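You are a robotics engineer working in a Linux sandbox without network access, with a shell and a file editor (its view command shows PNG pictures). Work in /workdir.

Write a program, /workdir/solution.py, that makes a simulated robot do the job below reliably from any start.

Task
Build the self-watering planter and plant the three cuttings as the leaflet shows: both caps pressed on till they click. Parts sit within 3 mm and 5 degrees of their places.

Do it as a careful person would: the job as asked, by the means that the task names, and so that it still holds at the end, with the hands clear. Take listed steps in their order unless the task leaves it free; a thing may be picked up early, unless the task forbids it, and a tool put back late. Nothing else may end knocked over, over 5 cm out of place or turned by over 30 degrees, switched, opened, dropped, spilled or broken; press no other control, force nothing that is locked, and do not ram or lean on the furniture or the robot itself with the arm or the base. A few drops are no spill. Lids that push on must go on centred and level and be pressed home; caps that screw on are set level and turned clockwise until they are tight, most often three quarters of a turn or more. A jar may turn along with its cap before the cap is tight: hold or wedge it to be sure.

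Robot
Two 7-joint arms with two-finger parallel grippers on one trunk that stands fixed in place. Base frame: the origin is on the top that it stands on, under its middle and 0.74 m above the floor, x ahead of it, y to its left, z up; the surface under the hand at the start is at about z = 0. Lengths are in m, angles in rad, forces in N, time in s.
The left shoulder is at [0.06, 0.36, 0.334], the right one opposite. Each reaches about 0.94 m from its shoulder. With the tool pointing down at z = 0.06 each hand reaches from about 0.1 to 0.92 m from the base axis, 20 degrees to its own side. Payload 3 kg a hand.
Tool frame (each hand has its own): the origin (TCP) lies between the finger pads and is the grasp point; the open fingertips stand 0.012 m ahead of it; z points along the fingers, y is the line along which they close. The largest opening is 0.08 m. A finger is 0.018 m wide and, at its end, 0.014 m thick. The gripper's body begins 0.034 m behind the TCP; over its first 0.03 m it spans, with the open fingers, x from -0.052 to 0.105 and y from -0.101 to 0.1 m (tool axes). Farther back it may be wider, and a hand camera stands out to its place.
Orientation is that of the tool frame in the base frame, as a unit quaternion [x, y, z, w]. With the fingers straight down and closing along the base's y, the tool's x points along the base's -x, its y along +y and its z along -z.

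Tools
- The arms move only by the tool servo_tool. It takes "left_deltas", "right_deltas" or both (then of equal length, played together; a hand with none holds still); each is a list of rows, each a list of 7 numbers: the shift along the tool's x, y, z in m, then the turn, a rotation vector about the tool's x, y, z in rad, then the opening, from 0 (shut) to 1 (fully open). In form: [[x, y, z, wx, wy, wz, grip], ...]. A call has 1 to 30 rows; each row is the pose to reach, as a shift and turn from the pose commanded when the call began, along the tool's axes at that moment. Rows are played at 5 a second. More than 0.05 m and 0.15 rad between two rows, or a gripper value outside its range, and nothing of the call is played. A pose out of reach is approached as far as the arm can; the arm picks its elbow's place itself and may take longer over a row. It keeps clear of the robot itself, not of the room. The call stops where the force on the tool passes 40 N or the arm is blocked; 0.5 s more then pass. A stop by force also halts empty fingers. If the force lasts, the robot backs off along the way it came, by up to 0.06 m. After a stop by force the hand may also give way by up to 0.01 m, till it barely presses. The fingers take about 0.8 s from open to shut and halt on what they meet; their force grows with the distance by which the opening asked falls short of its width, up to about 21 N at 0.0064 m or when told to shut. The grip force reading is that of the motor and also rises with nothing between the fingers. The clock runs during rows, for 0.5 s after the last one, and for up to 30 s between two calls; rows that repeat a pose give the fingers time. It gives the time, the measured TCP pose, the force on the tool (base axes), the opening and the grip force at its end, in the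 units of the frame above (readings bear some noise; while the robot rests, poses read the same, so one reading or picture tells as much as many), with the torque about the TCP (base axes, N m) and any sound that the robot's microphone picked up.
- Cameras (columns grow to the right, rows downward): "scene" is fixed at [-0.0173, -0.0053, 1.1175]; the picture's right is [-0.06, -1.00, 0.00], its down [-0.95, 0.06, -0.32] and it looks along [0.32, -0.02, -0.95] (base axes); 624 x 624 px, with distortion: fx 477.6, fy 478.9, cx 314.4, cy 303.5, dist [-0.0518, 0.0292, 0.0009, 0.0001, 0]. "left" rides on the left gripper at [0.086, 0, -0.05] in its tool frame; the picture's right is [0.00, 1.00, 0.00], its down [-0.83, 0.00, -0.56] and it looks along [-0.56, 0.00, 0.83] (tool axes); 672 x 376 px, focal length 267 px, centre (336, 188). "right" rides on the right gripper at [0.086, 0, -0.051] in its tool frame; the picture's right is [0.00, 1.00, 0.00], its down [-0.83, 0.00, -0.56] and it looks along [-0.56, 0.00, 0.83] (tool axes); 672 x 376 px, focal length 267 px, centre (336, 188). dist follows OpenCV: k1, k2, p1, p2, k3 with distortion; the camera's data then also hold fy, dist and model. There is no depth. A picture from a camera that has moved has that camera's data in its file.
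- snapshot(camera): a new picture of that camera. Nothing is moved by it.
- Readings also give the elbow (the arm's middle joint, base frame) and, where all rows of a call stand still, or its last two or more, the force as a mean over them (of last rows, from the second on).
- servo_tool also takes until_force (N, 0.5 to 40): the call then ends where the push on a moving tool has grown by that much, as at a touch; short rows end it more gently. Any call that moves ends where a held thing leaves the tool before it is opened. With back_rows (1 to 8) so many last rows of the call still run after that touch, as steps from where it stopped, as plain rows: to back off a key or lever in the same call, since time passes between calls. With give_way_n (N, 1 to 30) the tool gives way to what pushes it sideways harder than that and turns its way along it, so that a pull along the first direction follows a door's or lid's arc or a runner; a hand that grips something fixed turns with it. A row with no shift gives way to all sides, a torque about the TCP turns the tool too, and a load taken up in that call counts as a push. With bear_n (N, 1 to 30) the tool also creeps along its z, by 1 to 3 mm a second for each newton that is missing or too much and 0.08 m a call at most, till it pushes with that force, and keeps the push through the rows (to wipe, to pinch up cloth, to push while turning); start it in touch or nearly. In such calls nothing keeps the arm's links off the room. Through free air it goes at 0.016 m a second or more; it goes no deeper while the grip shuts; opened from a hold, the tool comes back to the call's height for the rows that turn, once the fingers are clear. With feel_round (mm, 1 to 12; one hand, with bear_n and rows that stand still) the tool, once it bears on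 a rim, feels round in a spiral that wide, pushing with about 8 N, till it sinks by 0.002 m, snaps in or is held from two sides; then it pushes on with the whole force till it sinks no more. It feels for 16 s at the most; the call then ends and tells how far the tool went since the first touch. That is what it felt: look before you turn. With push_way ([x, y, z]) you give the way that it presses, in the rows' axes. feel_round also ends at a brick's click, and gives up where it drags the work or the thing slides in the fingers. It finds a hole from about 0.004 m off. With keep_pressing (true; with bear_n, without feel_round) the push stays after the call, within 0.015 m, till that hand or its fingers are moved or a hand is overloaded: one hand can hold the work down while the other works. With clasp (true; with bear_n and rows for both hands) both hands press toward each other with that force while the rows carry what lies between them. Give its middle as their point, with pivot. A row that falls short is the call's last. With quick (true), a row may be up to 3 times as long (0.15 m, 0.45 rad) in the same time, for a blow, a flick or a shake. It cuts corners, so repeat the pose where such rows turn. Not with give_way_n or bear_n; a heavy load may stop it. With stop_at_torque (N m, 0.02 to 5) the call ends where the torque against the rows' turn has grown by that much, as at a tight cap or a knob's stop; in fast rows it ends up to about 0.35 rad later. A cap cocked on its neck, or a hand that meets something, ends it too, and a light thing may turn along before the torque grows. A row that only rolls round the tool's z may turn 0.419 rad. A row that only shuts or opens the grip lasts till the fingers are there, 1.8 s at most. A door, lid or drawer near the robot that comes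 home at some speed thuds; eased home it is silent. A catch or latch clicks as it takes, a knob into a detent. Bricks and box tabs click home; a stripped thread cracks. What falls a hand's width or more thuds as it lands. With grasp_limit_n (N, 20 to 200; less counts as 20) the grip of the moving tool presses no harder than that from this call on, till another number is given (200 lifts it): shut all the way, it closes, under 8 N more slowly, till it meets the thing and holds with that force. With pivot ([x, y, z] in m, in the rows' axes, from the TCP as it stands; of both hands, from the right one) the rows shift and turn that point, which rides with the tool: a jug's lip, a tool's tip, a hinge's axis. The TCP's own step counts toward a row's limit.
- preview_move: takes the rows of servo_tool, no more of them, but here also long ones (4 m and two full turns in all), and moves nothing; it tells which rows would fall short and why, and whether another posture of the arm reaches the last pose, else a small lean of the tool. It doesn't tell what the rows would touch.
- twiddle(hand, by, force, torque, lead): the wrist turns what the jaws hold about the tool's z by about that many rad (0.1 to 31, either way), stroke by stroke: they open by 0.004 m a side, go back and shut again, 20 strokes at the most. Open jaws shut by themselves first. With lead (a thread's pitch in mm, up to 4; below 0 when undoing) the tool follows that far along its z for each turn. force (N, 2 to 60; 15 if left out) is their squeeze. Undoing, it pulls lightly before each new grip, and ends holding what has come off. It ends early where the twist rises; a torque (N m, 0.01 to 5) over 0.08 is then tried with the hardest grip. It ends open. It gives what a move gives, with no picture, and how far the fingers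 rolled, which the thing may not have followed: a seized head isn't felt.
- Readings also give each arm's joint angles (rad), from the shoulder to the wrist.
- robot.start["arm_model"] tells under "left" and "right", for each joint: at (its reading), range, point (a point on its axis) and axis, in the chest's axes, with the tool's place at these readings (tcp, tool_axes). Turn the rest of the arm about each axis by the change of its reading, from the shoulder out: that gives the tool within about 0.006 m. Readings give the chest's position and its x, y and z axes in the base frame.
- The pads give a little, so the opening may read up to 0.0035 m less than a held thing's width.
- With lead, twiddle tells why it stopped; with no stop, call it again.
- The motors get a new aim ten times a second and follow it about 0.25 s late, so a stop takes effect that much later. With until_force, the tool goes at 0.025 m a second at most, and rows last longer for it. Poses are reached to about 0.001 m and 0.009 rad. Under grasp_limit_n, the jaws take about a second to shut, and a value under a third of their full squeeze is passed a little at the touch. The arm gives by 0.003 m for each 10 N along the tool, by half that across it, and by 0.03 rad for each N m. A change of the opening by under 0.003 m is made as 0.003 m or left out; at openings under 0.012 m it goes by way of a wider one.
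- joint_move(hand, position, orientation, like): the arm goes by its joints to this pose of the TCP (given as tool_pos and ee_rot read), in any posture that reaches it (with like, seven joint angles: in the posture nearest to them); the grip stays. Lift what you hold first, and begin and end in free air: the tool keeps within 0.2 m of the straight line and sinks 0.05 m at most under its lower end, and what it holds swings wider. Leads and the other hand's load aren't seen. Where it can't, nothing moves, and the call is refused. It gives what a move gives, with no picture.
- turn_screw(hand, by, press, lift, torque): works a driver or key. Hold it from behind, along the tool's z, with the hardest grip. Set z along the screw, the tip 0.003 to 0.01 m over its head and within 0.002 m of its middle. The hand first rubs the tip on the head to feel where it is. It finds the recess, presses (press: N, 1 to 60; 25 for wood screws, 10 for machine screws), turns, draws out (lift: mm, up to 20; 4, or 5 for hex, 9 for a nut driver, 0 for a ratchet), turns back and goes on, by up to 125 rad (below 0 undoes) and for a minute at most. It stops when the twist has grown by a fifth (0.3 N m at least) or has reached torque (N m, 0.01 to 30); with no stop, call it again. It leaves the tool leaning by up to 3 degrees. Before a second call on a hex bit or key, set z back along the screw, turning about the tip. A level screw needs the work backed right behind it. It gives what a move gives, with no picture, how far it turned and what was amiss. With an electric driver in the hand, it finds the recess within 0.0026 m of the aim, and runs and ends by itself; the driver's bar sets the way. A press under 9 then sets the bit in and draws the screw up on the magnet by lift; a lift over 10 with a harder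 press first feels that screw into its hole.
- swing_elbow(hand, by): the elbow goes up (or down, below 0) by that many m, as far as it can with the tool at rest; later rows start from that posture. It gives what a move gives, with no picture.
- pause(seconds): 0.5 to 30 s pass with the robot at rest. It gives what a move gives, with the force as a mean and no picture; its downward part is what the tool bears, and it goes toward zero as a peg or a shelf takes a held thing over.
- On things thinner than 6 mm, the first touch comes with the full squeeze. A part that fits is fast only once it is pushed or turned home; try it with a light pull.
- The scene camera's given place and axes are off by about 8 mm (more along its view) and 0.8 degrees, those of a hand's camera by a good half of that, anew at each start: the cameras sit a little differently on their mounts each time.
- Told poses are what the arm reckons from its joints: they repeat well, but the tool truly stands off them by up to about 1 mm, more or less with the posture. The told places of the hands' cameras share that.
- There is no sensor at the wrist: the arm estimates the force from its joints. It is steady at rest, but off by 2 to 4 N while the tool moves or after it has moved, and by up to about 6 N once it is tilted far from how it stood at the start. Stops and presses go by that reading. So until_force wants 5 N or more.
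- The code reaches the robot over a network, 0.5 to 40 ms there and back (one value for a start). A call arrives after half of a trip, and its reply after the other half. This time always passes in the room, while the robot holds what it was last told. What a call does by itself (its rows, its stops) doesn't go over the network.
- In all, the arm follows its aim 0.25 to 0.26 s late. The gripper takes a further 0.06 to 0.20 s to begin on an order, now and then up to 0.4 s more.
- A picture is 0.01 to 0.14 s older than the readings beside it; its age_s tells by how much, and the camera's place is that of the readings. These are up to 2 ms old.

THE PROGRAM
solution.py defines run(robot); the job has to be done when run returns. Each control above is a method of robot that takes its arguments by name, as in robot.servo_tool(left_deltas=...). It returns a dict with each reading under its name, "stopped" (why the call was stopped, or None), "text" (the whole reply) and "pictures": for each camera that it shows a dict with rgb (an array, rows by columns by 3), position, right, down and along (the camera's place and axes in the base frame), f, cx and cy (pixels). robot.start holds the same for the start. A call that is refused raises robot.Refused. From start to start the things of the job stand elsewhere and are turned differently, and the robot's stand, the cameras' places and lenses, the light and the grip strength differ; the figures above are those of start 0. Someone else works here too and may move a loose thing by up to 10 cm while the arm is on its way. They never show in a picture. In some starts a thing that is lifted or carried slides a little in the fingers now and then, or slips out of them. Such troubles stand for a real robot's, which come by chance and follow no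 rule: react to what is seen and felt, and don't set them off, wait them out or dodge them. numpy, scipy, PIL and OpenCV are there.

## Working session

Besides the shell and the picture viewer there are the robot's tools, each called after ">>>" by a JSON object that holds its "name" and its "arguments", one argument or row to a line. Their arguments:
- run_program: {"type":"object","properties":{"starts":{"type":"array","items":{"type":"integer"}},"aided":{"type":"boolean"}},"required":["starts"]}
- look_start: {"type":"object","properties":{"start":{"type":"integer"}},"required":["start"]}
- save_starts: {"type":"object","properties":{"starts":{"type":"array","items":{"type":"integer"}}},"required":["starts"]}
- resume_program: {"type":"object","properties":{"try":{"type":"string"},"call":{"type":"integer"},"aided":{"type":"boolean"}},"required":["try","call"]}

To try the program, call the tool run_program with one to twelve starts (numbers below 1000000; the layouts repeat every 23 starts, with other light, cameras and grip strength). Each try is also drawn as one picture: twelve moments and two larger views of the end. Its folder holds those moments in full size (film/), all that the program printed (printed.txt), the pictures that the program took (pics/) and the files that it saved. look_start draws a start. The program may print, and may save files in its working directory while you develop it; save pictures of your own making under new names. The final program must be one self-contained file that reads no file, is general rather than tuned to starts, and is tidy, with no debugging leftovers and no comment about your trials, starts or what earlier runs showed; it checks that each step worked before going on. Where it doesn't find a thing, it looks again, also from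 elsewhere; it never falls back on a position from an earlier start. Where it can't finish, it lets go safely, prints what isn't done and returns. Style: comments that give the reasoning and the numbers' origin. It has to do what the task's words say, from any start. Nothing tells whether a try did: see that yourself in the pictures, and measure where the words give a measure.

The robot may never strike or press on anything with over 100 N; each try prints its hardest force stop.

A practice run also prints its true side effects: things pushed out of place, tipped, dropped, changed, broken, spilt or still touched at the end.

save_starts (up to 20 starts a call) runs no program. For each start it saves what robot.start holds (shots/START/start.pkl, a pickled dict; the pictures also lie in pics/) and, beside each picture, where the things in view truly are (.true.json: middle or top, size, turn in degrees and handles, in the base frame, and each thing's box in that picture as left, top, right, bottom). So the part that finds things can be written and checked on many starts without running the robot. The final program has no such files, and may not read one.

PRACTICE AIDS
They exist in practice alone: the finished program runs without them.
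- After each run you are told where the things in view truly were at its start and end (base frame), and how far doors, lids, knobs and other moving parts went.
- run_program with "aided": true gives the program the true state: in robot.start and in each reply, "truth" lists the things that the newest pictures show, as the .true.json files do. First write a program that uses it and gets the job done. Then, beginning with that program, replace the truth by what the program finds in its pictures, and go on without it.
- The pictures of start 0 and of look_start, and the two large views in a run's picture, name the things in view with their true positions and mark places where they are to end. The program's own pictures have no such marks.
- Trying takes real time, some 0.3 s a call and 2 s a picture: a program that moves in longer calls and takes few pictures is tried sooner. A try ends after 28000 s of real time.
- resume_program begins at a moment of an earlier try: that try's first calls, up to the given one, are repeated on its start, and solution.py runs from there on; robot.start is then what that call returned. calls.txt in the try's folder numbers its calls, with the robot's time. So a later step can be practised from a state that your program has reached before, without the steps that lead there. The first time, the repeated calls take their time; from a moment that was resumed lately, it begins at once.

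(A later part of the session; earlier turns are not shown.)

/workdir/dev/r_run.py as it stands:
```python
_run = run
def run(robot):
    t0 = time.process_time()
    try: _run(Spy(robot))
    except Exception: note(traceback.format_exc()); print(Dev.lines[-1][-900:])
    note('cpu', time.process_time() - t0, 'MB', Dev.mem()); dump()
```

```bash
cd /workdir; for s in 3 17; do echo == $s; grep -n "CASE\|STATE\|PLAN\|touched\|pressed\|dragged\|TROUBLE\|setup\|found\|width\|cpu\|STOP\|table\|find gauge cap\|inspect gauge cap" runs/063_start$s/log.txt | cut -c1-240; done; tail -22 runs/063_start17/log.txt | cut -c1-200
```

```text
== 3
24:[43s #38] table0 [ -76. -744.  770.  549.]
48:[90s #78] table [ -64. -747.  776.  549.]
66:[90s #78] find gauge cap [508. 305.  15.] False 1.72/0.41@508,304,15/89 1.50/0.41@507,305,15/91 [ 1.2 -0.1  0.1] tilt 89.6/90
81:[156s #108] inspect gauge cap 7 [508. 305.  15.] 1.74/0.47@507,305,15/89 1.36/0.47@506,306,15/89 [ 1.2 -0.1  0.1] tilt 89.6/90
82:[156s #108] setup [715. 430.   0.]
89:[187s #122]   width 37.60
98:[238s #152] CASE gauge cap 90 0.43
109:[258s #169] find gauge cap [783. 432.  24.] False 0.83/0.12@782,431,24/41 0.71/0.13@773,428,30/0 [-3.2  2.6 11.2] tilt 41.7/90
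118:[280s #186] inspect gauge cap 3 [786. 430.  15.] 1.49/0.29@786,429,15/89 1.16/0.29@786,427,14/89 [-3.2  2.6 11.2] tilt 41.7/90
134:[338s #229] inspect gauge cap 7 [786. 429.  15.] 1.39/0.32@786,429,15/90 0.96/0.30@783,425,23/21 [0.2 0.5 2.2] tilt 89.4/90
135:[338s #229] STATE ([0.786, 0.429, 0.013], [-0.004, 0.031], 90, 180.0) [0.3 0.4 2. ] tilt 90.1/90
136:[338s #229] PLAN drag gauge cap [786.3 429.4  15. ] [-23.6  -9.8   0. ] left p66y165 6.54 [795.  428.2  45.9 787.9 430.1  29.5] [800. 699.]
139:[371s #239]   touched [ 0.3  0.2 -1.3] [0.  0.6 2. ]
140:[375s #240] STOP servo_tool stopped in row 15 (left hand): the force on the tool passed its limit at 40 N (the readings are from after the stop); the commanded pose is 
141:[375s #240]   dragged [-7.6 -2.8 -1.6] [-1.4  0.3  1.8] stopped in row 15 (left hand): the force on the tool passed its limit at 40 N (the readings are from after the stop); the commanded pose is now the measured one
155:[422s #276] inspect gauge cap 6 [786. 429.  15.] 1.28/0.31@786,429,15/89 0.98/0.31@786,426,15/91 [-11.5  -3.4   2. ] tilt 90.1/90
156:[422s #276] STATE ([0.786, 0.428, 0.013], [-0.005, 0.031], 90, 180.0) [0.1 1.1 2.3] tilt 89.1/90
157:[422s #276] PLAN drag gauge cap [786.1 429.1  15.3] [-23.6   9.8   0. ] left p66y165 8.11 [794.9 426.5  46.  787.8 428.4  29.6] [800. 699.]
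160:[456s #286]   touched [ 0.4  0.  -1.6] [0.9 1.  1.2]
161:[461s #287]   dragged [-24.    8.6  -4.3] [-1.2 -0.2  5.6] None
175:[504s #321] inspect gauge cap 6 [776. 429.  15.] 1.75/0.39@775,428,15/89 1.25/0.39@775,427,15/92 [-0.5  6.2  0.3] tilt 89.1/90
176:[504s #321] STATE ([0.775, 0.428, 0.015], [-0.005, 0.035], 90, 174.0) [0.8 0.7 0. ] tilt 89.8/90
177:[504s #321] PLAN gauge cap left [775.8 428.7  15. ] g 1 p-29y-6 p-29y-13 7.29
184:[552s #334]   width 38.00
192:[576s #354] cpu 196.68 MB 352
== 17
23:[38s #36] table0 [ -70. -753.  782.  552.]
48:[87s #76] table [ -64. -747.  776.  543.]
66:[87s #76] find gauge cap [138. 167.  17.] False 1.43/0.34@137,166,17/98 1.34/0.40@141,162,24/45 [ 1.5 -1.   2. ] tilt 98.3/90
82:[171s #116] inspect gauge cap 7 [137. 168.  15.] 1.85/0.45@136,167,15/89 1.38/0.45@135,165,15/90 [ 1.5 -1.   2. ] tilt 98.3/90
83:[171s #116] setup [715. 430.   0.]
91:[225s #132]   width 30.00
108:[279s #164]   width 31.00
122:[331s #196]   width 31.00
136:[386s #229]   width 30.80
151:    if not to_wall(self, thing, a * DEG, y, 0.0 if a % 180 == 90 else rnd.uniform(0, 0.015)): print('no setup'); continue
161:[410s #249] TROUBLE 'NoneType' object has no attribute 'goal'
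162:[410s #249] cpu 179.42 MB 350
[393s #236]   hold 7.00 0.83 86 [ 0.1  0.3 -1.3] [ 1.   4.1 -0.2] err [-0.   0.7  0.2] tilt 86.0/90
[395s #239]   hold 0.50 0.92 87 [-0.   0.1  0. ] [-0.   0.1  0.2] err [-0.3 -0.7 -0.1] tilt 89.8/90
[400s #243]   fed True [ 0.1 -0.7 -0.1] [-2.8  3.4 -1.4]
[406s #247]   measure filler cap 0.97 151 0.85708696 [ 1.8 -0.  -0.9] err [-0.1  0.5  0.1] tilt 90.0/90
[406s #247]   TRUE ([0.552, 0.254, 0.015], [-0.004, 0.035], 90, 160.0) None
[410s #249] Traceback (most recent call last):
  File "solution.py", line 2698, in run
    builder.build()
    ~~~~~~~~~~~~~^^
  File "solution.py", line 2823, in build
    if not to_wall(self, thing, a * DEG, y, 0.0 if a % 180 == 90 else rnd.uniform(0, 0.015)): print('no setup'); continue
           ~~~~~~~^^^^^^^^^^^^^^^^^^^^^^^^^^^^^^^^^^^^^^^^^^^^^^^^^^^^^^^^^^^^^^^^^^^^^^^^^^
  File "solution.py", line 2799, in to_wall
    arm.set_opening(0); self.enter(arm, way); arm.move(way.above, way.goal, pace=0.3)
                        ~~~~~~~~~~^^^^^^^^^^
  File "solution.py", line 2219, in enter
    self.planner.tried.append((arm, way.goal))
                                    ^^^^^^^^
AttributeError: 'NoneType' object has no attribute 'goal'

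[410s #249] TROUBLE 'NoneType' object has no attribute 'goal'
[410s #249] cpu 179.42 MB 350
```

```bash
cd /workdir; cp -r src bak/src_run064; ./build dev/r_run.py
```

```text
2780 solution.py
```

>>> {"name": "run_program", "arguments": {
  "starts": [263,273],
  "aided": true
}}

```text
start 263: the program ran to its end; ended at 1359 s after 902 calls; force stops 0; side effects: none; picture: runs/064_start263/film.png
truly, at the start (base frame, m): planter deck middle [0.296, 0.505, 0.018], turned 171.0 degrees; wick middle [0.138, -0.114, 0.018], turned -28.0 degrees; inner pot middle [0.181, 0.271, 0.02], turned -84.0 degrees; pothos cutting middle [0.453, 0.108, 0.06], turned 175.0 degrees; inner pot middle [0.411, 0.363, 0.02], turned 9.0 degrees; pothos cutting middle [0.163, 0.098, 0.06], turned -27.0 degrees; wick middle [0.486, -0.04, 0.018], turned 157.0 degrees; inner pot middle [0.436, 0.253, 0.02], turned 113.0 degrees; pothos cutting middle [0.539, -0.292, 0.06], turned -4.0 degrees; gauge tube middle [0.428, 0.05, 0.048], turned 154.0 degrees; gauge float middle [0.197, -0.181, 0.058], turned -92.0 degrees; cane arch middle [0.38, -0.08, 0.092], turned -92.0 degrees; cane arch middle [0.376, -0.205, 0.092], turned -92.0 degrees; gauge cap middle [0.372, 0.64, 0.015], turned -134.0 degrees; leaflet middle [0.651, 0.123, 0.133], turned -93.0 degrees; planter trough middle [0.295, 0.2, 0.03], turned -90.0 degrees
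truly, at the end (base frame, m): planter deck middle [0.296, 0.2, 0.071], turned -90.0 degrees; inner pot middle [0.288, 0.134, 0.06], turned 146.0 degrees; pothos cutting middle [0.288, 0.223, 0.104], turned -90.0 degrees; inner pot middle [0.288, 0.314, 0.06], turned -50.0 degrees; pothos cutting middle [0.287, 0.314, 0.104], turned -90.0 degrees; wick middle [0.287, 0.315, 0.026], turned -112.0 degrees; inner pot middle [0.288, 0.225, 0.06], turned 3.0 degrees; pothos cutting middle [0.287, 0.132, 0.104], turned -90.0 degrees; gauge tube middle [0.268, 0.059, 0.056], turned -110.0 degrees; gauge float middle [0.268, 0.059, 0.065], turned -123.0 degrees; cane arch middle [0.342, 0.305, 0.152], turned 90.0 degrees; cane arch middle [0.342, 0.165, 0.152], turned -91.0 degrees; filler cap middle [0.323, 0.06, 0.077], turned -23.0 degrees; gauge cap middle [0.268, 0.059, 0.114], turned -87.0 degrees
Trouble: a part slipped out of the left hand.
The planter is built and planted.

start 273: the program ran to its end; ended at 1322 s after 836 calls; force stops 0; side effects: none; picture: runs/064_start273/film.png
truly, at the start (base frame, m): planter deck middle [0.343, 0.468, 0.018], turned 2.0 degrees; wick middle [0.127, 0.135, 0.018], turned 107.0 degrees; inner pot middle [0.415, 0.275, 0.02], turned 0.0 degrees; pothos cutting middle [0.499, 0.094, 0.06], turned 101.0 degrees; wick middle [0.161, -0.021, 0.018], turned -29.0 degrees; inner pot middle [0.132, 0.206, 0.02], turned 81.0 degrees; pothos cutting middle [0.526, -0.134, 0.06], turned 114.0 degrees; wick middle [0.145, 0.055, 0.018], turned 56.0 degrees; inner pot middle [0.413, 0.118, 0.02], turned 57.0 degrees; pothos cutting middle [0.3, -0.341, 0.06], turned 29.0 degrees; gauge tube middle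 [0.056, -0.159, 0.048], turned 121.0 degrees; gauge float middle [0.235, -0.19, 0.058], turned -90.0 degrees; cane arch middle [0.415, -0.082, 0.092], turned -90.0 degrees; cane arch middle [0.415, -0.207, 0.092], turned -90.0 degrees; filler cap middle [0.327, 0.582, 0.01], turned 28.0 degrees; gauge cap middle [0.21, 0.59, 0.015], turned -133.0 degrees
truly, at the end (base frame, m): planter deck middle [0.295, 0.201, 0.071], turned -90.0 degrees; inner pot middle [0.287, 0.315, 0.06], turned 4.0 degrees; pothos cutting middle [0.286, 0.314, 0.104], turned -91.0 degrees; inner pot middle [0.286, 0.225, 0.06], turned 64.0 degrees; pothos cutting middle [0.286, 0.224, 0.104], turned -90.0 degrees; inner pot middle [0.287, 0.135, 0.06], turned 5.0 degrees; pothos cutting middle [0.287, 0.133, 0.104], turned -90.0 degrees; gauge tube middle [0.268, 0.06, 0.056], turned 122.0 degrees; gauge float middle [0.268, 0.059, 0.065], turned -83.0 degrees; cane arch middle [0.341, 0.306, 0.152], turned 90.0 degrees; cane arch middle [0.341, 0.166, 0.152], turned -90.0 degrees; filler cap middle [0.324, 0.061, 0.077], turned -132.0 degrees; gauge cap middle [0.268, 0.06, 0.114], turned -108.0 degrees
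The planter is built and planted.
```

```bash
cd /workdir; for s in 263 273; do echo == $s; grep -n "PLAN\|TROUBLE\|cpu\|STOP\|table" runs/064_start$s/log.txt | cut -c1-130; done; grep -h cpu runs/039*/log.txt runs/038*/log.txt; ps aux --sort=-%cpu | head -5
```

```text
== 263
23:[39s #37] table0 [ -70. -453.  779.  843.]
46:[79s #72] table [ -64. -447.  779.  846.]
117:[259s #182] PLAN wick right [485.4 -41.   18. ] g 0 p9y-23 p9y69 0.31 True
141:[312s #216] PLAN wick left [ 138.  -114.3   18. ] g 0 p19y103 p19y-38 1.38 True
152:[341s #237] STOP servo_tool stopped in row 3 (left hand): the held thing left the tool; the commanded pose is now the measured
153:[341s #237] TROUBLE a part slipped out of the left hand
163:[373s #260] PLAN wick left [ 138.6 -113.3   18. ] g 0 p20y-18 p20y-6 1.45 True
187:[422s #293] PLAN wick left [ 303.7 -299.4   18. ] g 0 p14y160 p14y10 0.49 True
210:[477s #329] PLAN pot right [180.9 270.6  20. ] g 0 p-17y149 p-17y74 2.56 [ 656. -207.    0.]
228:[540s #368] PLAN deck left [296.8 504.8  18. ] g 0 p29y81 p29y151 1.43 [576. 553.   0.]
246:[598s #402] PLAN deck left [575.5 552.5  18. ] g 0 p24y-29 p24y-0 0.20 True
265:[642s #436] PLAN filler cap left [151.7 670.2  10. ] g 0 p12y42 p12y-70 0.09 True
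289:[715s #481] PLAN pot left [411.5 362.5  20. ] g 0 p33y64 p33y5 1.05 True
307:[762s #514] PLAN pot left [436.3 252.4  20. ] g 0 p30y42 p30y-69 1.27 True
326:[804s #544] PLAN pot right [ 656.2 -207.5   20. ] g 0 p-0y173 p-0y122 0.27 True
343:[859s #581] PLAN gauge tube right [427.7  49.2  47.5] g 0 p1y110 p1y-155 0.26 True
361:[910s #614] PLAN gauge float left [ 196.3 -181.4   57.5] g 0 p-0y-77 p-0y-108 0.26 True
378:[968s #649] PLAN gauge cap left [372.6 639.7  15.1] g 0 p-7y46 p84y-92 1.13 True
408:[1052s #699] PLAN cane arch left [380.1 -80.5  92.5] g 0 p40y88 p40y-90 0.44 True
425:[1102s #733] PLAN cane arch right [ 375.7 -205.1   92.5] g 0 p5y88 p5y90 0.04 True
446:[1164s #775] PLAN cutting right [162.3  98.6  60. ] g 0 p-16y68 p-16y5 1.27 True
463:[1208s #805] PLAN cutting right [454.9 105.9  60. ] g 0 p2y84 p2y180 0.68 True
481:[1262s #839] PLAN cutting right [ 537.5 -292.4   60. ] g 0 p37y-74 p37y-161 0.45 True
521:[1359s #902] cpu 221.35 MB 353
== 273
23:[38s #37] table0 [ -67. -447.  776.  846.]
45:[78s #72] table [ -64. -447.  773.  846.]
127:[272s #195] PLAN wick right [126.5 134.6  18. ] g 0 p8y33 p8y-134 0.34 True
146:[330s #227] STOP servo_tool stopped in row 3 (right hand): it sank and bears again, or is held from two sides; the commanded p
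150:[339s #232] PLAN wick right [144.1  54.7  18. ] g 0 p15y-15 p15y-174 0.27 True
173:[394s #270] PLAN wick right [160.4 -21.1  18. ] g 0 p4y34 p4y150 0.19 True
194:[441s #303] PLAN deck left [342.1 466.7  18. ] g 0 p20y92 p20y-0 0.15 True
213:[495s #340] PLAN filler cap left [326.8 580.4  10. ] g 0 p5y68 p5y-92 0.03 True
235:[567s #384] PLAN pot left [414.9 274.5  20. ] g 0 p33y-10 p33y-7 0.96 True
254:[615s #416] PLAN pot right [131.  205.8  20. ] g 0 p-12y126 p-12y109 1.20 True
271:[661s #448] PLAN pot left [412.3 117.8  20. ] g 0 p11y-19 p11y-71 0.73 True
295:[707s #480] PLAN gauge tube left [  56.2 -159.8   47.5] g 1 p31y33 p31y28 1.12 True
319:[764s #513] PLAN gauge float left [ 234.5 -190.9   57.5] g 0 p1y10 p1y17 0.30 True
336:[817s #544] PLAN gauge cap left [209.2 589.3  15.2] g 0 p16y47 p91y-91 4.31 True
359:[920s #595] PLAN cane arch left [414.4 -82.7  92.5] g 0 p44y90 p44y-90 0.46 True
376:[967s #624] STOP servo_tool stopped in row 3 (left hand): it sank and bears again, or is held from two sides; the commanded po
389:[1005s #647] PLAN cane arch right [ 414.4 -207.8   92.5] g 0 p1y90 p1y90 0.04 True
404:[1053s #674] STOP servo_tool stopped in row 3 (right hand): it sank and bears again, or is held from two sides; the commanded 
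413:[1075s #688] PLAN cutting right [497.5  91.6  60. ] g 0 p-14y-157 p-14y11 1.15 True
431:[1140s #724] PLAN cutting right [ 524.9 -136.7   60. ] g 0 p3y34 p3y-171 0.19 True
455:[1209s #766] PLAN cutting right [ 298.1 -340.8   60. ] g 0 p36y-35 p36y-154 0.38 True
501:[1322s #836] cpu 224.51 MB 351
[1569s #974] cpu 339.77 MB 360
[1549s #998] cpu 268.63 MB 352
[1346s #838] cpu 227.91 MB 356
[1490s #934] cpu 304.14 MB 361
[1454s #925] cpu 246.95 MB 354
[1424s #906] cpu 240.11 MB 354
[1543s #954] cpu 307.25 MB 350
[1359s #876] cpu 322.25 MB 355
[1220s #806] cpu 209.26 MB 353
[1538s #979] cpu 271.16 MB 349
[1275s #819] cpu 230.89 MB 352
[1358s #867] cpu 249.87 MB 355
[1423s #888] cpu 235.98 MB 352
[1245s #808] cpu 229.36 MB 356
[1268s #796] cpu 236.54 MB 356
[1659s #1041] cpu 302.27 MB 351
USER       PID %CPU %MEM    VSZ   RSS TTY      STAT START   TIME COMMAND
root         1  0.5  0.4  70348 17092 ?        S<Ll Dec27  10:37 /process_api --firecracker-init --addr 0.0.0.0:2024 --max-ws-buffer-size 32768 --block-local-connections --log-vsock-port 5002 --control-vsock-port 5001 --listen-vsock-port 2024 --tcp-readiness-only --auth-required
root     27815  0.5  0.0      0     0 ?        I    Dec28   4:48 [kdamond.0]
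root      3698  0.0  0.0      0     0 ?        I    05:31   0:01 [kworker/1:1-virtio_vsock]
```

```bash
cd /workdir; ./build; awk 'length>120' solution.py; grep -n "DEV\|note(\|Dev\.\|find.log" solution.py; ./py /tmp/flk.py | grep -v "unused local"; diff bak/solution_clean_051.py solution.py; free -m
```

```text
2646 solution.py
unused def run 2640
unused global run
300a301
>         self.drags = 10         # how often it may still be dragged
705,707c706,708
< def hand_to_table(poses, opening):
<     """What the hand has to spare against the table, at each tool pose. The table's height is
<     known best of all, so this counts three times."""
---
> def hand_to_bounds(poses, opening, fence):
>     """What the hand has to spare against the table and the fence, at each tool pose. The table's
>     height is known best of all, so that counts three times."""
709,711c710,714
<     heights = (poses[:, None, 2, 3] + poses[:, 2, :3] @ (lows + highs).T / 2
<                - np.abs(poses[:, 2, :3]) @ (highs - lows).T / 2)
<     return 3 * ((heights - HAND_GAPS) * HAND_WEIGHTS).min(1)
---
>     middles = poses[:, :3, 3:] + poses[:, :3, :3] @ (lows + highs).T / 2
>     halves = np.abs(poses[:, :3, :3]) @ (highs - lows).T / 2
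>     to_fence = (np.diff(fence, axis=0).T / 2 - np.abs(middles[:, :2] - fence.mean(0)[:, None]) - halves[:, :2]).min(1)
>     to_table = middles[:, 2] - halves[:, 2]
>     return (np.minimum(to_fence - HAND_GAPS, 3 * (to_table - HAND_GAPS)) * HAND_WEIGHTS).min(1)
818a822,826
>     def set_table(self, corners):
>         """A wall stands 20 mm behind the table, whose last 4 mm do not show in its colour. Others
>         may stand 0.15 m from its ends."""
>         self.table, self.fence = corners, corners + [[-0.35, -0.15], [0.024, 0.15]]
> 
841a850,852
>     def hand_spare(self, poses, opening, room):
>         return np.minimum(hand_to_points(poses, opening, room.data), hand_to_bounds(poses, opening, self.fence))
> 
847c858
<         hand_spare = np.minimum(hand_to_points(poses, opening, room.data), hand_to_table(poses, opening))
---
>         hand_spare = self.hand_spare(poses, opening, room)
852,853d862
<         palms = poses[:, :3, 3] - 0.07 * poses[:, :3, 2]        # the hand is a ball of 0.1 m here
<         link_gap = np.minimum(link_gap, inside(self.fence, palms) - 0.1)
926c935
<         yaws, pitches = np.mgrid[0:360:15, -55:56:11].reshape(2, -1) * DEG
---
>         yaws, pitches = np.mgrid[0:360:15, -66:67:11].reshape(2, -1) * DEG
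945c954
<                    hand_to_table(pose[None], opening)[0] / 2) > -0.006
---
>                    hand_to_bounds(pose[None], opening, self.fence)[0] / 2) > -0.006
1083,1085c1092,1102
<             poke = self.poke(thing, tops, [shift])
<             if poke:
<                 return poke, shift
---
>             choices = [tops]
>             if not (thing.standing or thing.shape.turns or abs(unit(shift) @ thing.pose[:3, 2]) > 0.5):
>                 # It rolls at half the fingers' pace, so they work down its front, and would squeeze it
>                 # back from about 40 degrees on. They begin as far behind its crest as there is room.
>                 shift = 1.7 * thing.shape.radius * unit(shift)
>                 crest = np.r_[thing.middle[:2], skin[cKDTree(skin).query(thing.middle + 0.05 * UP)[1], 2]]
>                 choices = [[crest - share * shift] for share in (0.13, 0.07, 0)] + choices
>             for points in choices:
>                 poke = self.poke(thing, points, [shift + 0.01 * unit(shift)])
>                 if poke:
>                     return poke, shift
1201,1202c1218,1219
<         # The hand alone rules out most candidates, whichever arm it is on. Those that the table
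<         # only just forbids are mended. Some chance in the choice keeps the candidates varied.
---
>         # The hand alone rules out most candidates, whichever arm it is on. Those that table or
>         # wall only just forbid are mended. Some chance in the choice keeps the candidates varied.
1207c1224
<         costs = self.table_costs(draws)
---
>         costs = self.bounds_costs(draws)
1209c1226
<             draws, costs = self.improved(draws, costs, self.table_costs, 4, 0.7)
---
>             draws, costs = self.improved(draws, costs, self.bounds_costs, 4, 0.7)
1235,1236c1252,1254
<     def table_costs(self, draws):
<         spares = [hand_to_table(poses, opening) for poses, opening in zip(self.goals(draws)[1], self.grip.openings)]
---
>     def bounds_costs(self, draws):
>         spares = [hand_to_bounds(poses, opening, self.planner.fence)
>                   for poses, opening in zip(self.goals(draws)[1], self.grip.openings)]
1242c1260
<             spares = [hand_to_table(poses, opening)]
---
>             spares = [hand_to_bounds(poses, opening, self.planner.fence)]
1312a1331,1333
> # The clear cap differs from the wall by no more than the light may tint that. So at the wall's
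> # foot, the tones of both count from what each picture mostly shows there.
> BARE_WALL, CAP_AT_WALL = (0, 0, 0, 0.4, 0.013, 0.02), (0.2, -0.05, 0, 0.25, 0.014, 0.02)
1398c1419
<     def likeness(self, colour):
---
>     def likeness(self, colour, base=0.0):
1400,1401c1421,1422
<         means, spreads = np.array(COLOURS[colour]).reshape(2, 3)
<         off = cv2.transform(self.tones, np.c_[np.diag(1 / spreads), -means / spreads])
---
>         means, spreads = np.array(COLOURS.get(colour, colour)).reshape(2, 3)
>         off = cv2.transform(self.tones, np.c_[np.diag(1 / spreads), -(base + means) / spreads])
1404,1407c1425,1428
<     def backdrop(self, things, table):
<         """What the picture would show if there were only these things on the table: the depth at
<         each pixel, how well the pixel fits a colour that would be there or just beside it, and
<         whether two colours meet there."""
---
>     def say(self, sought, things, table):
>         """Compares the picture with what it would show if there were only these things on the table.
>         For each pixel: how much better it fits the sought colour than one that would be there or
>         just beside it; and the depth that it would have."""
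1416a1438,1439
>         if sought == "clear":
>             colours[(depths == np.inf) & (spots[:, 0] > table[1, 0]) & (spots[:, 0] < table[1, 0] + 0.1)] = "wall"
1425,1426c1448,1456
<         fits = np.max([self.likeness(colour) * area for colour, area in areas.items()], 0)
<         return enlarged(np.minimum.reduce([depths, floor, robot])), fits, sum(areas.values()) > 1
---
>         fits = [self.likeness(sought)]
>         rivals = [self.likeness(colour) * area for colour, area in areas.items() if colour != "wall"]
>         if "wall" in areas:
>             base = np.median(self.tones[areas["wall"] > 0], 0)
>             fits.append(self.likeness(CAP_AT_WALL, base) * areas["wall"])
>             rivals.append(self.likeness(BARE_WALL, base) * areas["wall"])
>         say = np.max(fits, 0) - np.max(rivals, 0) * (sought != "table")
>         say[(sum(areas.values()) > 1) & (say > 0)] *= 0.5       # where two colours blur, they may pass for a third
>         return say, enlarged(np.minimum.reduce([depths, floor, robot]))
1620,1622c1650
<             depths, backdrop, borders = view.backdrop(things, table)
<             say = view.likeness(colour) - backdrop * (colour != "table")
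<             say[borders & (say > 0)] *= 0.5     # where two colours blur, they may pass for a third
---
>             say, depths = view.say(colour, things, table)
1927c1955
<             more += 150 * (AMPLE_SPARE - hand_to_points(tools, arm.width, room.data))
---
>             more += 150 * (AMPLE_SPARE - self.planner.hand_spare(tools, arm.width, room))
1929c1957
<                 more += UNFIT * (hand_to_table(moved(tools, -SAFE_HEIGHT * UP), arm.width) < 0)
---
>                 more += UNFIT * (hand_to_bounds(moved(tools, -SAFE_HEIGHT * UP), arm.width, self.planner.fence) < 0)
1998,2000c2026
<         # Walls may stand close behind the table, and 0.15 m from its ends.
<         self.planner.table = table_edges(views)
<         self.planner.fence = self.planner.table + [[-0.35, -0.15], [0.025, 0.15]]
---
>         self.planner.set_table(table_edges(views))
2004c2030
<         self.planner.table = table_edges(views)
---
>         self.planner.set_table(table_edges(views))
2015a2042
>                     self.planner.set_table(table_edges(views))      # now to 3 mm instead of 12
2073c2100
<                 self.find_lost(self.sweep(), self.planner.table)
---
>                 self.find_lost(self.sweep(), self.planner.table + [[-0.04], [0.04]])    # it may overhang an edge
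2412,2415c2439,2447
<     def drag(self, thing, poke, shift):
<         """Draws the thing along under the fingertips, which hold better on it than it does on the table."""
<         arm, way, _ = poke
<         self.point_at(thing, *poke)
---
>     def drag(self, thing):
>         """Draws the thing toward free room under the fingertips, which hold better on it than it does
>         on the table. False if there is no way to."""
>         dragging = thing.drags and self.planner.dragging_move(thing)
>         if not dragging:
>             return False
>         (arm, way, aside), shift = dragging
>         thing.drags -= 1
>         self.point_at(thing, arm, way, aside)
2418c2450
<         if arm.lower(way.lift + 0.004, 0.001, TOUCH):
---
>         if arm.lower(way.lift + 0.009, 0.001, TOUCH):       # it may have sunk into the gap behind the table
2421a2454,2455
>             # Going straight up, the fingers would set it rolling back.
>             arm.move(moved(arm.aim, 0.01 * unit(shift) + 0.006 * UP), pace=0.1)
2422a2457
>         return True
2516,2518c2551,2552
<         dragging = self.planner.dragging_move(thing)
<         if dragging:
<             return self.drag(thing, *dragging)
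---
>         if self.drag(thing):
>             return
2547a2582,2585
>         failed = any(np.linalg.norm(pose[:3, 3] - plan.thing.middle) < 0.03 for _, pose in self.planner.tried)
>         if failed and plan.cost > DOUBTFUL and not (plan.thing.standing or plan.thing.set_here):
>             if self.drag(plan.thing):
>                 return
               total        used        free      shared  buff/cache   available
Mem:            3984         428        3394          13         457        3556
Swap:              0           0           0
```

```bash
cd /workdir; cp solution.py bak/solution_clean_065.py; rm -rf bak/src_run064; cp -r src bak/src_run065
```

```text
(no output)
```

>>> {"name": "run_program", "arguments": {
  "starts": [277,278,279,280,281,282]
}}

```text
start 277: the program ran to its end; ended at 1630 s after 1008 calls; force stops 0; side effects: none; picture: runs/065_start277/film.png
truly, at the start (base frame, m): planter deck middle [0.372, 0.606, 0.018], turned 75.0 degrees; inner pot middle [0.411, 0.361, 0.02], turned 152.0 degrees; pothos cutting middle [0.282, -0.336, 0.06], turned 37.0 degrees; wick middle [0.412, -0.323, 0.018], turned 98.0 degrees; inner pot middle [0.451, 0.249, 0.02], turned 153.0 degrees; pothos cutting middle [0.073, 0.104, 0.06], turned 121.0 degrees; wick middle [0.154, -0.206, 0.018], turned -5.0 degrees; inner pot middle [0.402, 0.158, 0.02], turned -92.0 degrees; pothos cutting middle [0.123, -0.037, 0.06], turned -175.0 degrees; gauge tube middle [0.522, -0.038, 0.048], turned -124.0 degrees; gauge float middle [0.235, -0.19, 0.058], turned -90.0 degrees; cane arch middle [0.415, -0.082, 0.092], turned -90.0 degrees; cane arch middle [0.415, -0.207, 0.092], turned -90.0 degrees; gauge cap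 middle [0.113, 0.641, 0.015], turned 63.0 degrees; leaflet middle [0.66, 0.148, 0.133], turned -90.0 degrees; parts board middle [0.33, -0.145, 0.015], turned -90.0 degrees
truly, at the end (base frame, m): planter deck middle [0.296, 0.2, 0.071], turned -90.0 degrees; inner pot middle [0.289, 0.316, 0.06], turned 143.0 degrees; pothos cutting middle [0.287, 0.224, 0.104], turned -89.0 degrees; wick middle [0.287, 0.315, 0.026], turned 141.0 degrees; inner pot middle [0.288, 0.136, 0.06], turned 44.0 degrees; pothos cutting middle [0.287, 0.315, 0.104], turned -91.0 degrees; inner pot middle [0.287, 0.226, 0.06], turned -131.0 degrees; pothos cutting middle [0.287, 0.134, 0.104], turned -89.0 degrees; gauge tube middle [0.268, 0.061, 0.056], turned 68.0 degrees; cane arch middle [0.342, 0.305, 0.152], turned 90.0 degrees; cane arch middle [0.342, 0.165, 0.152], turned -90.0 degrees; filler cap middle [0.324, 0.06, 0.078], turned -106.0 degrees; gauge cap middle [0.268, 0.061, 0.115], turned 21.0 degrees
Trouble: a part slipped out of the left hand.
The planter is built and planted.

start 278: the program ran to its end; ended at 1460 s after 917 calls; force stops 0; side effects: none; picture: runs/065_start278/film.png
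truly, at the start (base frame, m): planter deck middle [0.4, 0.496, 0.018], turned 0.0 degrees; wick middle [0.132, -0.057, 0.018], turned -101.0 degrees; inner pot middle [0.414, 0.262, 0.02], turned 30.0 degrees; pothos cutting middle [0.128, 0.163, 0.06], turned -4.0 degrees; wick middle [0.539, -0.087, 0.018], turned 0.0 degrees; inner pot middle [0.422, 0.38, 0.02], turned -178.0 degrees; pothos cutting middle [0.321, -0.146, 0.065], turned -5.0 degrees; wick middle [0.07, -0.228, 0.018], turned 77.0 degrees; inner pot middle [0.489, 0.081, 0.02], turned -166.0 degrees; pothos cutting middle [0.534, -0.259, 0.06], turned 145.0 degrees; gauge tube middle [0.098, 0.042, 0.048], turned 172.0 degrees; gauge float middle [0.235, -0.19, 0.058], turned -90.0 degrees; cane arch middle [0.415, -0.083, 0.092], turned -90.0 degrees; cane arch middle [0.415, -0.208, 0.092], turned -90.0 degrees; filler cap middle [0.339, 0.637, 0.01], turned -70.0 degrees; leaflet middle [0.652, 0.174, 0.133], turned -88.0 degrees
truly, at the end (base frame, m): planter deck middle [0.296, 0.201, 0.071], turned -90.0 degrees; inner pot middle [0.288, 0.316, 0.06], turned 59.0 degrees; pothos cutting middle [0.287, 0.222, 0.104], turned -89.0 degrees; inner pot middle [0.288, 0.225, 0.06], turned 85.0 degrees; pothos cutting middle [0.287, 0.315, 0.104], turned -90.0 degrees; inner pot middle [0.288, 0.136, 0.06], turned 98.0 degrees; pothos cutting middle [0.288, 0.134, 0.104], turned -90.0 degrees; gauge tube middle [0.268, 0.061, 0.056], turned -111.0 degrees; gauge float middle [0.268, 0.062, 0.065], turned 26.0 degrees; cane arch middle [0.342, 0.305, 0.152], turned 90.0 degrees; cane arch middle [0.342, 0.165, 0.152], turned -90.0 degrees; filler cap middle [0.325, 0.061, 0.077], turned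 128.0 degrees; gauge cap middle [0.268, 0.061, 0.114], turned -71.0 degrees
The planter is built and planted.

start 279: the program ran to its end; ended at 1300 s after 815 calls; force stops 0; side effects: none; picture: runs/065_start279/film.png
truly, at the start (base frame, m): planter deck middle [0.37, 0.185, 0.018], turned -2.0 degrees; wick middle [0.459, -0.273, 0.018], turned 166.0 degrees; inner pot middle [0.167, 0.059, 0.02], turned -14.0 degrees; pothos cutting middle [0.196, -0.54, 0.06], turned -3.0 degrees; wick middle [0.432, -0.141, 0.018], turned 103.0 degrees; inner pot middle [0.443, -0.043, 0.02], turned 143.0 degrees; pothos cutting middle [0.445, -0.642, 0.06], turned 14.0 degrees; wick middle [0.157, -0.269, 0.018], turned -14.0 degrees; inner pot middle [0.113, -0.129, 0.02], turned -88.0 degrees; pothos cutting middle [0.509, -0.451, 0.06], turned -9.0 degrees; gauge tube middle [0.201, -0.135, 0.048], turned -95.0 degrees; gauge float middle [0.235, -0.49, 0.058], turned -90.0 degrees; cane arch middle [0.415, -0.382, 0.092], turned -90.0 degrees; cane arch middle [0.415, -0.507, 0.092], turned -90.0 degrees; filler cap middle [0.282, 0.373, 0.01], turned 20.0 degrees; gauge cap middle [0.507, 0.305, 0.015], turned -46.0 degrees
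truly, at the end (base frame, m): planter deck middle [0.295, -0.1, 0.071], turned -90.0 degrees; inner pot middle [0.286, 0.014, 0.06], turned 165.0 degrees; pothos cutting middle [0.286, -0.078, 0.104], turned -89.0 degrees; inner pot middle [0.287, -0.076, 0.06], turned -97.0 degrees; pothos cutting middle [0.287, -0.168, 0.104], turned -89.0 degrees; inner pot middle [0.288, -0.166, 0.06], turned 69.0 degrees; pothos cutting middle [0.286, 0.011, 0.104], turned -90.0 degrees; gauge tube middle [0.268, -0.24, 0.056], turned 111.0 degrees; gauge float middle [0.269, -0.24, 0.065], turned -49.0 degrees; cane arch middle [0.341, 0.005, 0.152], turned 90.0 degrees; cane arch middle [0.341, -0.135, 0.152], turned -90.0 degrees; filler cap middle [0.324, -0.24, 0.077], turned 172.0 degrees; gauge cap middle [0.268, -0.24, 0.114], turned 9.0 degrees
The planter is built and planted.

start 280: the program ran to its end; ended at 1555 s after 983 calls; force stops 0; side effects: none; picture: runs/065_start280/film.png
truly, at the start (base frame, m): planter deck middle [0.33, 0.459, 0.018], turned -178.0 degrees; wick middle [0.518, -0.034, 0.018], turned 6.0 degrees; inner pot middle [0.427, 0.172, 0.02], turned -59.0 degrees; pothos cutting middle [0.529, -0.255, 0.06], turned -166.0 degrees; wick middle [0.506, -0.09, 0.018], turned -116.0 degrees; inner pot middle [0.412, 0.322, 0.02], turned -114.0 degrees; pothos cutting middle [0.117, 0.09, 0.06], turned 156.0 degrees; wick middle [0.112, -0.235, 0.018], turned 138.0 degrees; inner pot middle [0.441, -0.002, 0.02], turned 10.0 degrees; pothos cutting middle [0.48, -0.334, 0.06], turned 173.0 degrees; gauge tube middle [0.119, -0.109, 0.048], turned -178.0 degrees; gauge float middle [0.235, -0.29, 0.058],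 turned -90.0 degrees; cane arch middle [0.415, -0.183, 0.092], turned -90.0 degrees; cane arch middle [0.415, -0.308, 0.092], turned -90.0 degrees; filler cap middle [0.096, 0.238, 0.01], turned 150.0 degrees; gauge cap middle [0.358, 0.584, 0.015], turned 128.0 degrees
truly, at the end (base frame, m): planter deck middle [0.295, 0.1, 0.071], turned -90.0 degrees; inner pot middle [0.287, 0.214, 0.06], turned -43.0 degrees; pothos cutting middle [0.286, 0.033, 0.104], turned -90.0 degrees; inner pot middle [0.286, 0.035, 0.06], turned 145.0 degrees; pothos cutting middle [0.286, 0.213, 0.104], turned -90.0 degrees; inner pot middle [0.287, 0.125, 0.06], turned 72.0 degrees; pothos cutting middle [0.285, 0.124, 0.104], turned -90.0 degrees; gauge tube middle [0.266, -0.04, 0.056], turned -152.0 degrees; gauge float middle [0.266, -0.04, 0.065], turned -16.0 degrees; cane arch middle [0.341, 0.205, 0.152], turned -90.0 degrees; cane arch middle [0.341, 0.065, 0.152], turned -90.0 degrees; filler cap middle [0.322, -0.04, 0.077], turned 120.0 degrees; gauge cap middle [0.266, -0.04, 0.114], turned 33.0 degrees
Trouble: a part slipped out of the right hand.
Trouble: a part slipped out of the right hand.
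The planter is built and planted.

start 281: the program ran to its end; ended at 1378 s after 889 calls; force stops 0; side effects: none; picture: runs/065_start281/film.png
truly, at the start (base frame, m): planter deck middle [0.395, 0.382, 0.018], turned -1.0 degrees; wick middle [0.395, 0.017, 0.018], turned 106.0 degrees; inner pot middle [0.282, 0.521, 0.02], turned 61.0 degrees; pothos cutting middle [0.497, -0.102, 0.06], turned -60.0 degrees; wick middle [0.181, 0.147, 0.018], turned -123.0 degrees; inner pot middle [0.115, 0.176, 0.02], turned -54.0 degrees; pothos cutting middle [0.358, -0.42, 0.06], turned -168.0 degrees; wick middle [0.094, -0.215, 0.018], turned -93.0 degrees; inner pot middle [0.486, -0.004, 0.02], turned 147.0 degrees; pothos cutting middle [0.525, -0.319, 0.06], turned -129.0 degrees; gauge tube middle [0.275, -0.382, 0.048], turned -100.0 degrees; gauge float middle [0.235, -0.29, 0.058], turned -90.0 degrees; cane arch middle [0.415, -0.183, 0.092], turned -90.0 degrees; cane arch middle [0.415, -0.308, 0.092], turned -90.0 degrees; gauge cap middle [0.435, 0.175, 0.015], turned -147.0 degrees; leaflet middle [0.663, 0.049, 0.133], turned -90.0 degrees
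truly, at the end (base frame, m): planter deck middle [0.294, 0.101, 0.071], turned -90.0 degrees; inner pot middle [0.287, 0.034, 0.06], turned 16.0 degrees; pothos cutting middle [0.285, 0.213, 0.104], turned -90.0 degrees; inner pot middle [0.286, 0.215, 0.06], turned 46.0 degrees; pothos cutting middle [0.285, 0.034, 0.104], turned -90.0 degrees; inner pot middle [0.286, 0.125, 0.06], turned 109.0 degrees; pothos cutting middle [0.286, 0.124, 0.104], turned -90.0 degrees; gauge tube middle [0.266, -0.039, 0.056], turned 33.0 degrees; cane arch middle [0.34, 0.205, 0.152], turned -90.0 degrees; cane arch middle [0.34, 0.066, 0.152], turned -90.0 degrees; filler cap middle [0.322, -0.039, 0.077], turned -172.0 degrees; gauge cap middle [0.266, -0.039, 0.115], turned -70.0 degrees
Trouble: a part slipped out of the left hand.
The planter is built and planted.

start 282: the program ran to its end; ended at 1495 s after 960 calls; force stops 0; side effects: none; picture: runs/065_start282/film.png
truly, at the start (base frame, m): planter deck middle [0.322, 0.405, 0.018], turned -1.0 degrees; wick middle [0.462, -0.002, 0.018], turned -134.0 degrees; inner pot middle [0.167, 0.227, 0.02], turned 21.0 degrees; pothos cutting middle [0.171, 0.056, 0.06], turned 156.0 degrees; wick middle [0.127, -0.231, 0.018], turned -134.0 degrees; inner pot middle [0.435, 0.065, 0.02], turned 71.0 degrees; pothos cutting middle [0.18, -0.081, 0.06], turned -84.0 degrees; wick middle [0.227, -0.393, 0.018], turned 75.0 degrees; inner pot middle [0.419, 0.208, 0.02], turned 44.0 degrees; pothos cutting middle [0.548, -0.355, 0.06], turned 30.0 degrees; gauge tube middle [0.173, -0.411, 0.048], turned 65.0 degrees; gauge float middle [0.235, -0.29, 0.058], turned -90.0 degrees; cane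 arch middle [0.415, -0.183, 0.092], turned -90.0 degrees; cane arch middle [0.415, -0.308, 0.092], turned -90.0 degrees; gauge cap middle [0.325, 0.618, 0.015], turned -125.0 degrees; leaflet middle [0.634, 0.02, 0.133], turned -97.0 degrees
truly, at the end (base frame, m): planter deck middle [0.295, 0.1, 0.071], turned -90.0 degrees; inner pot middle [0.287, 0.215, 0.06], turned -2.0 degrees; pothos cutting middle [0.287, 0.214, 0.104], turned -90.0 degrees; inner pot middle [0.286, 0.035, 0.06], turned 28.0 degrees; pothos cutting middle [0.287, 0.124, 0.104], turned -90.0 degrees; inner pot middle [0.287, 0.125, 0.06], turned -51.0 degrees; pothos cutting middle [0.286, 0.034, 0.104], turned -91.0 degrees; gauge tube middle [0.267, -0.039, 0.056], turned -158.0 degrees; gauge float middle [0.268, -0.04, 0.065], turned -95.0 degrees; cane arch middle [0.341, 0.205, 0.152], turned -90.0 degrees; cane arch middle [0.341, 0.065, 0.152], turned -90.0 degrees; filler cap middle [0.323, -0.04, 0.077], turned -175.0 degrees; gauge cap middle [0.267, -0.039, 0.114], turned -67.0 degrees
The planter is built and planted.
```

```bash
cd /workdir; cmp solution.py bak/solution_clean_065.py
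```

```text
(no output)
```

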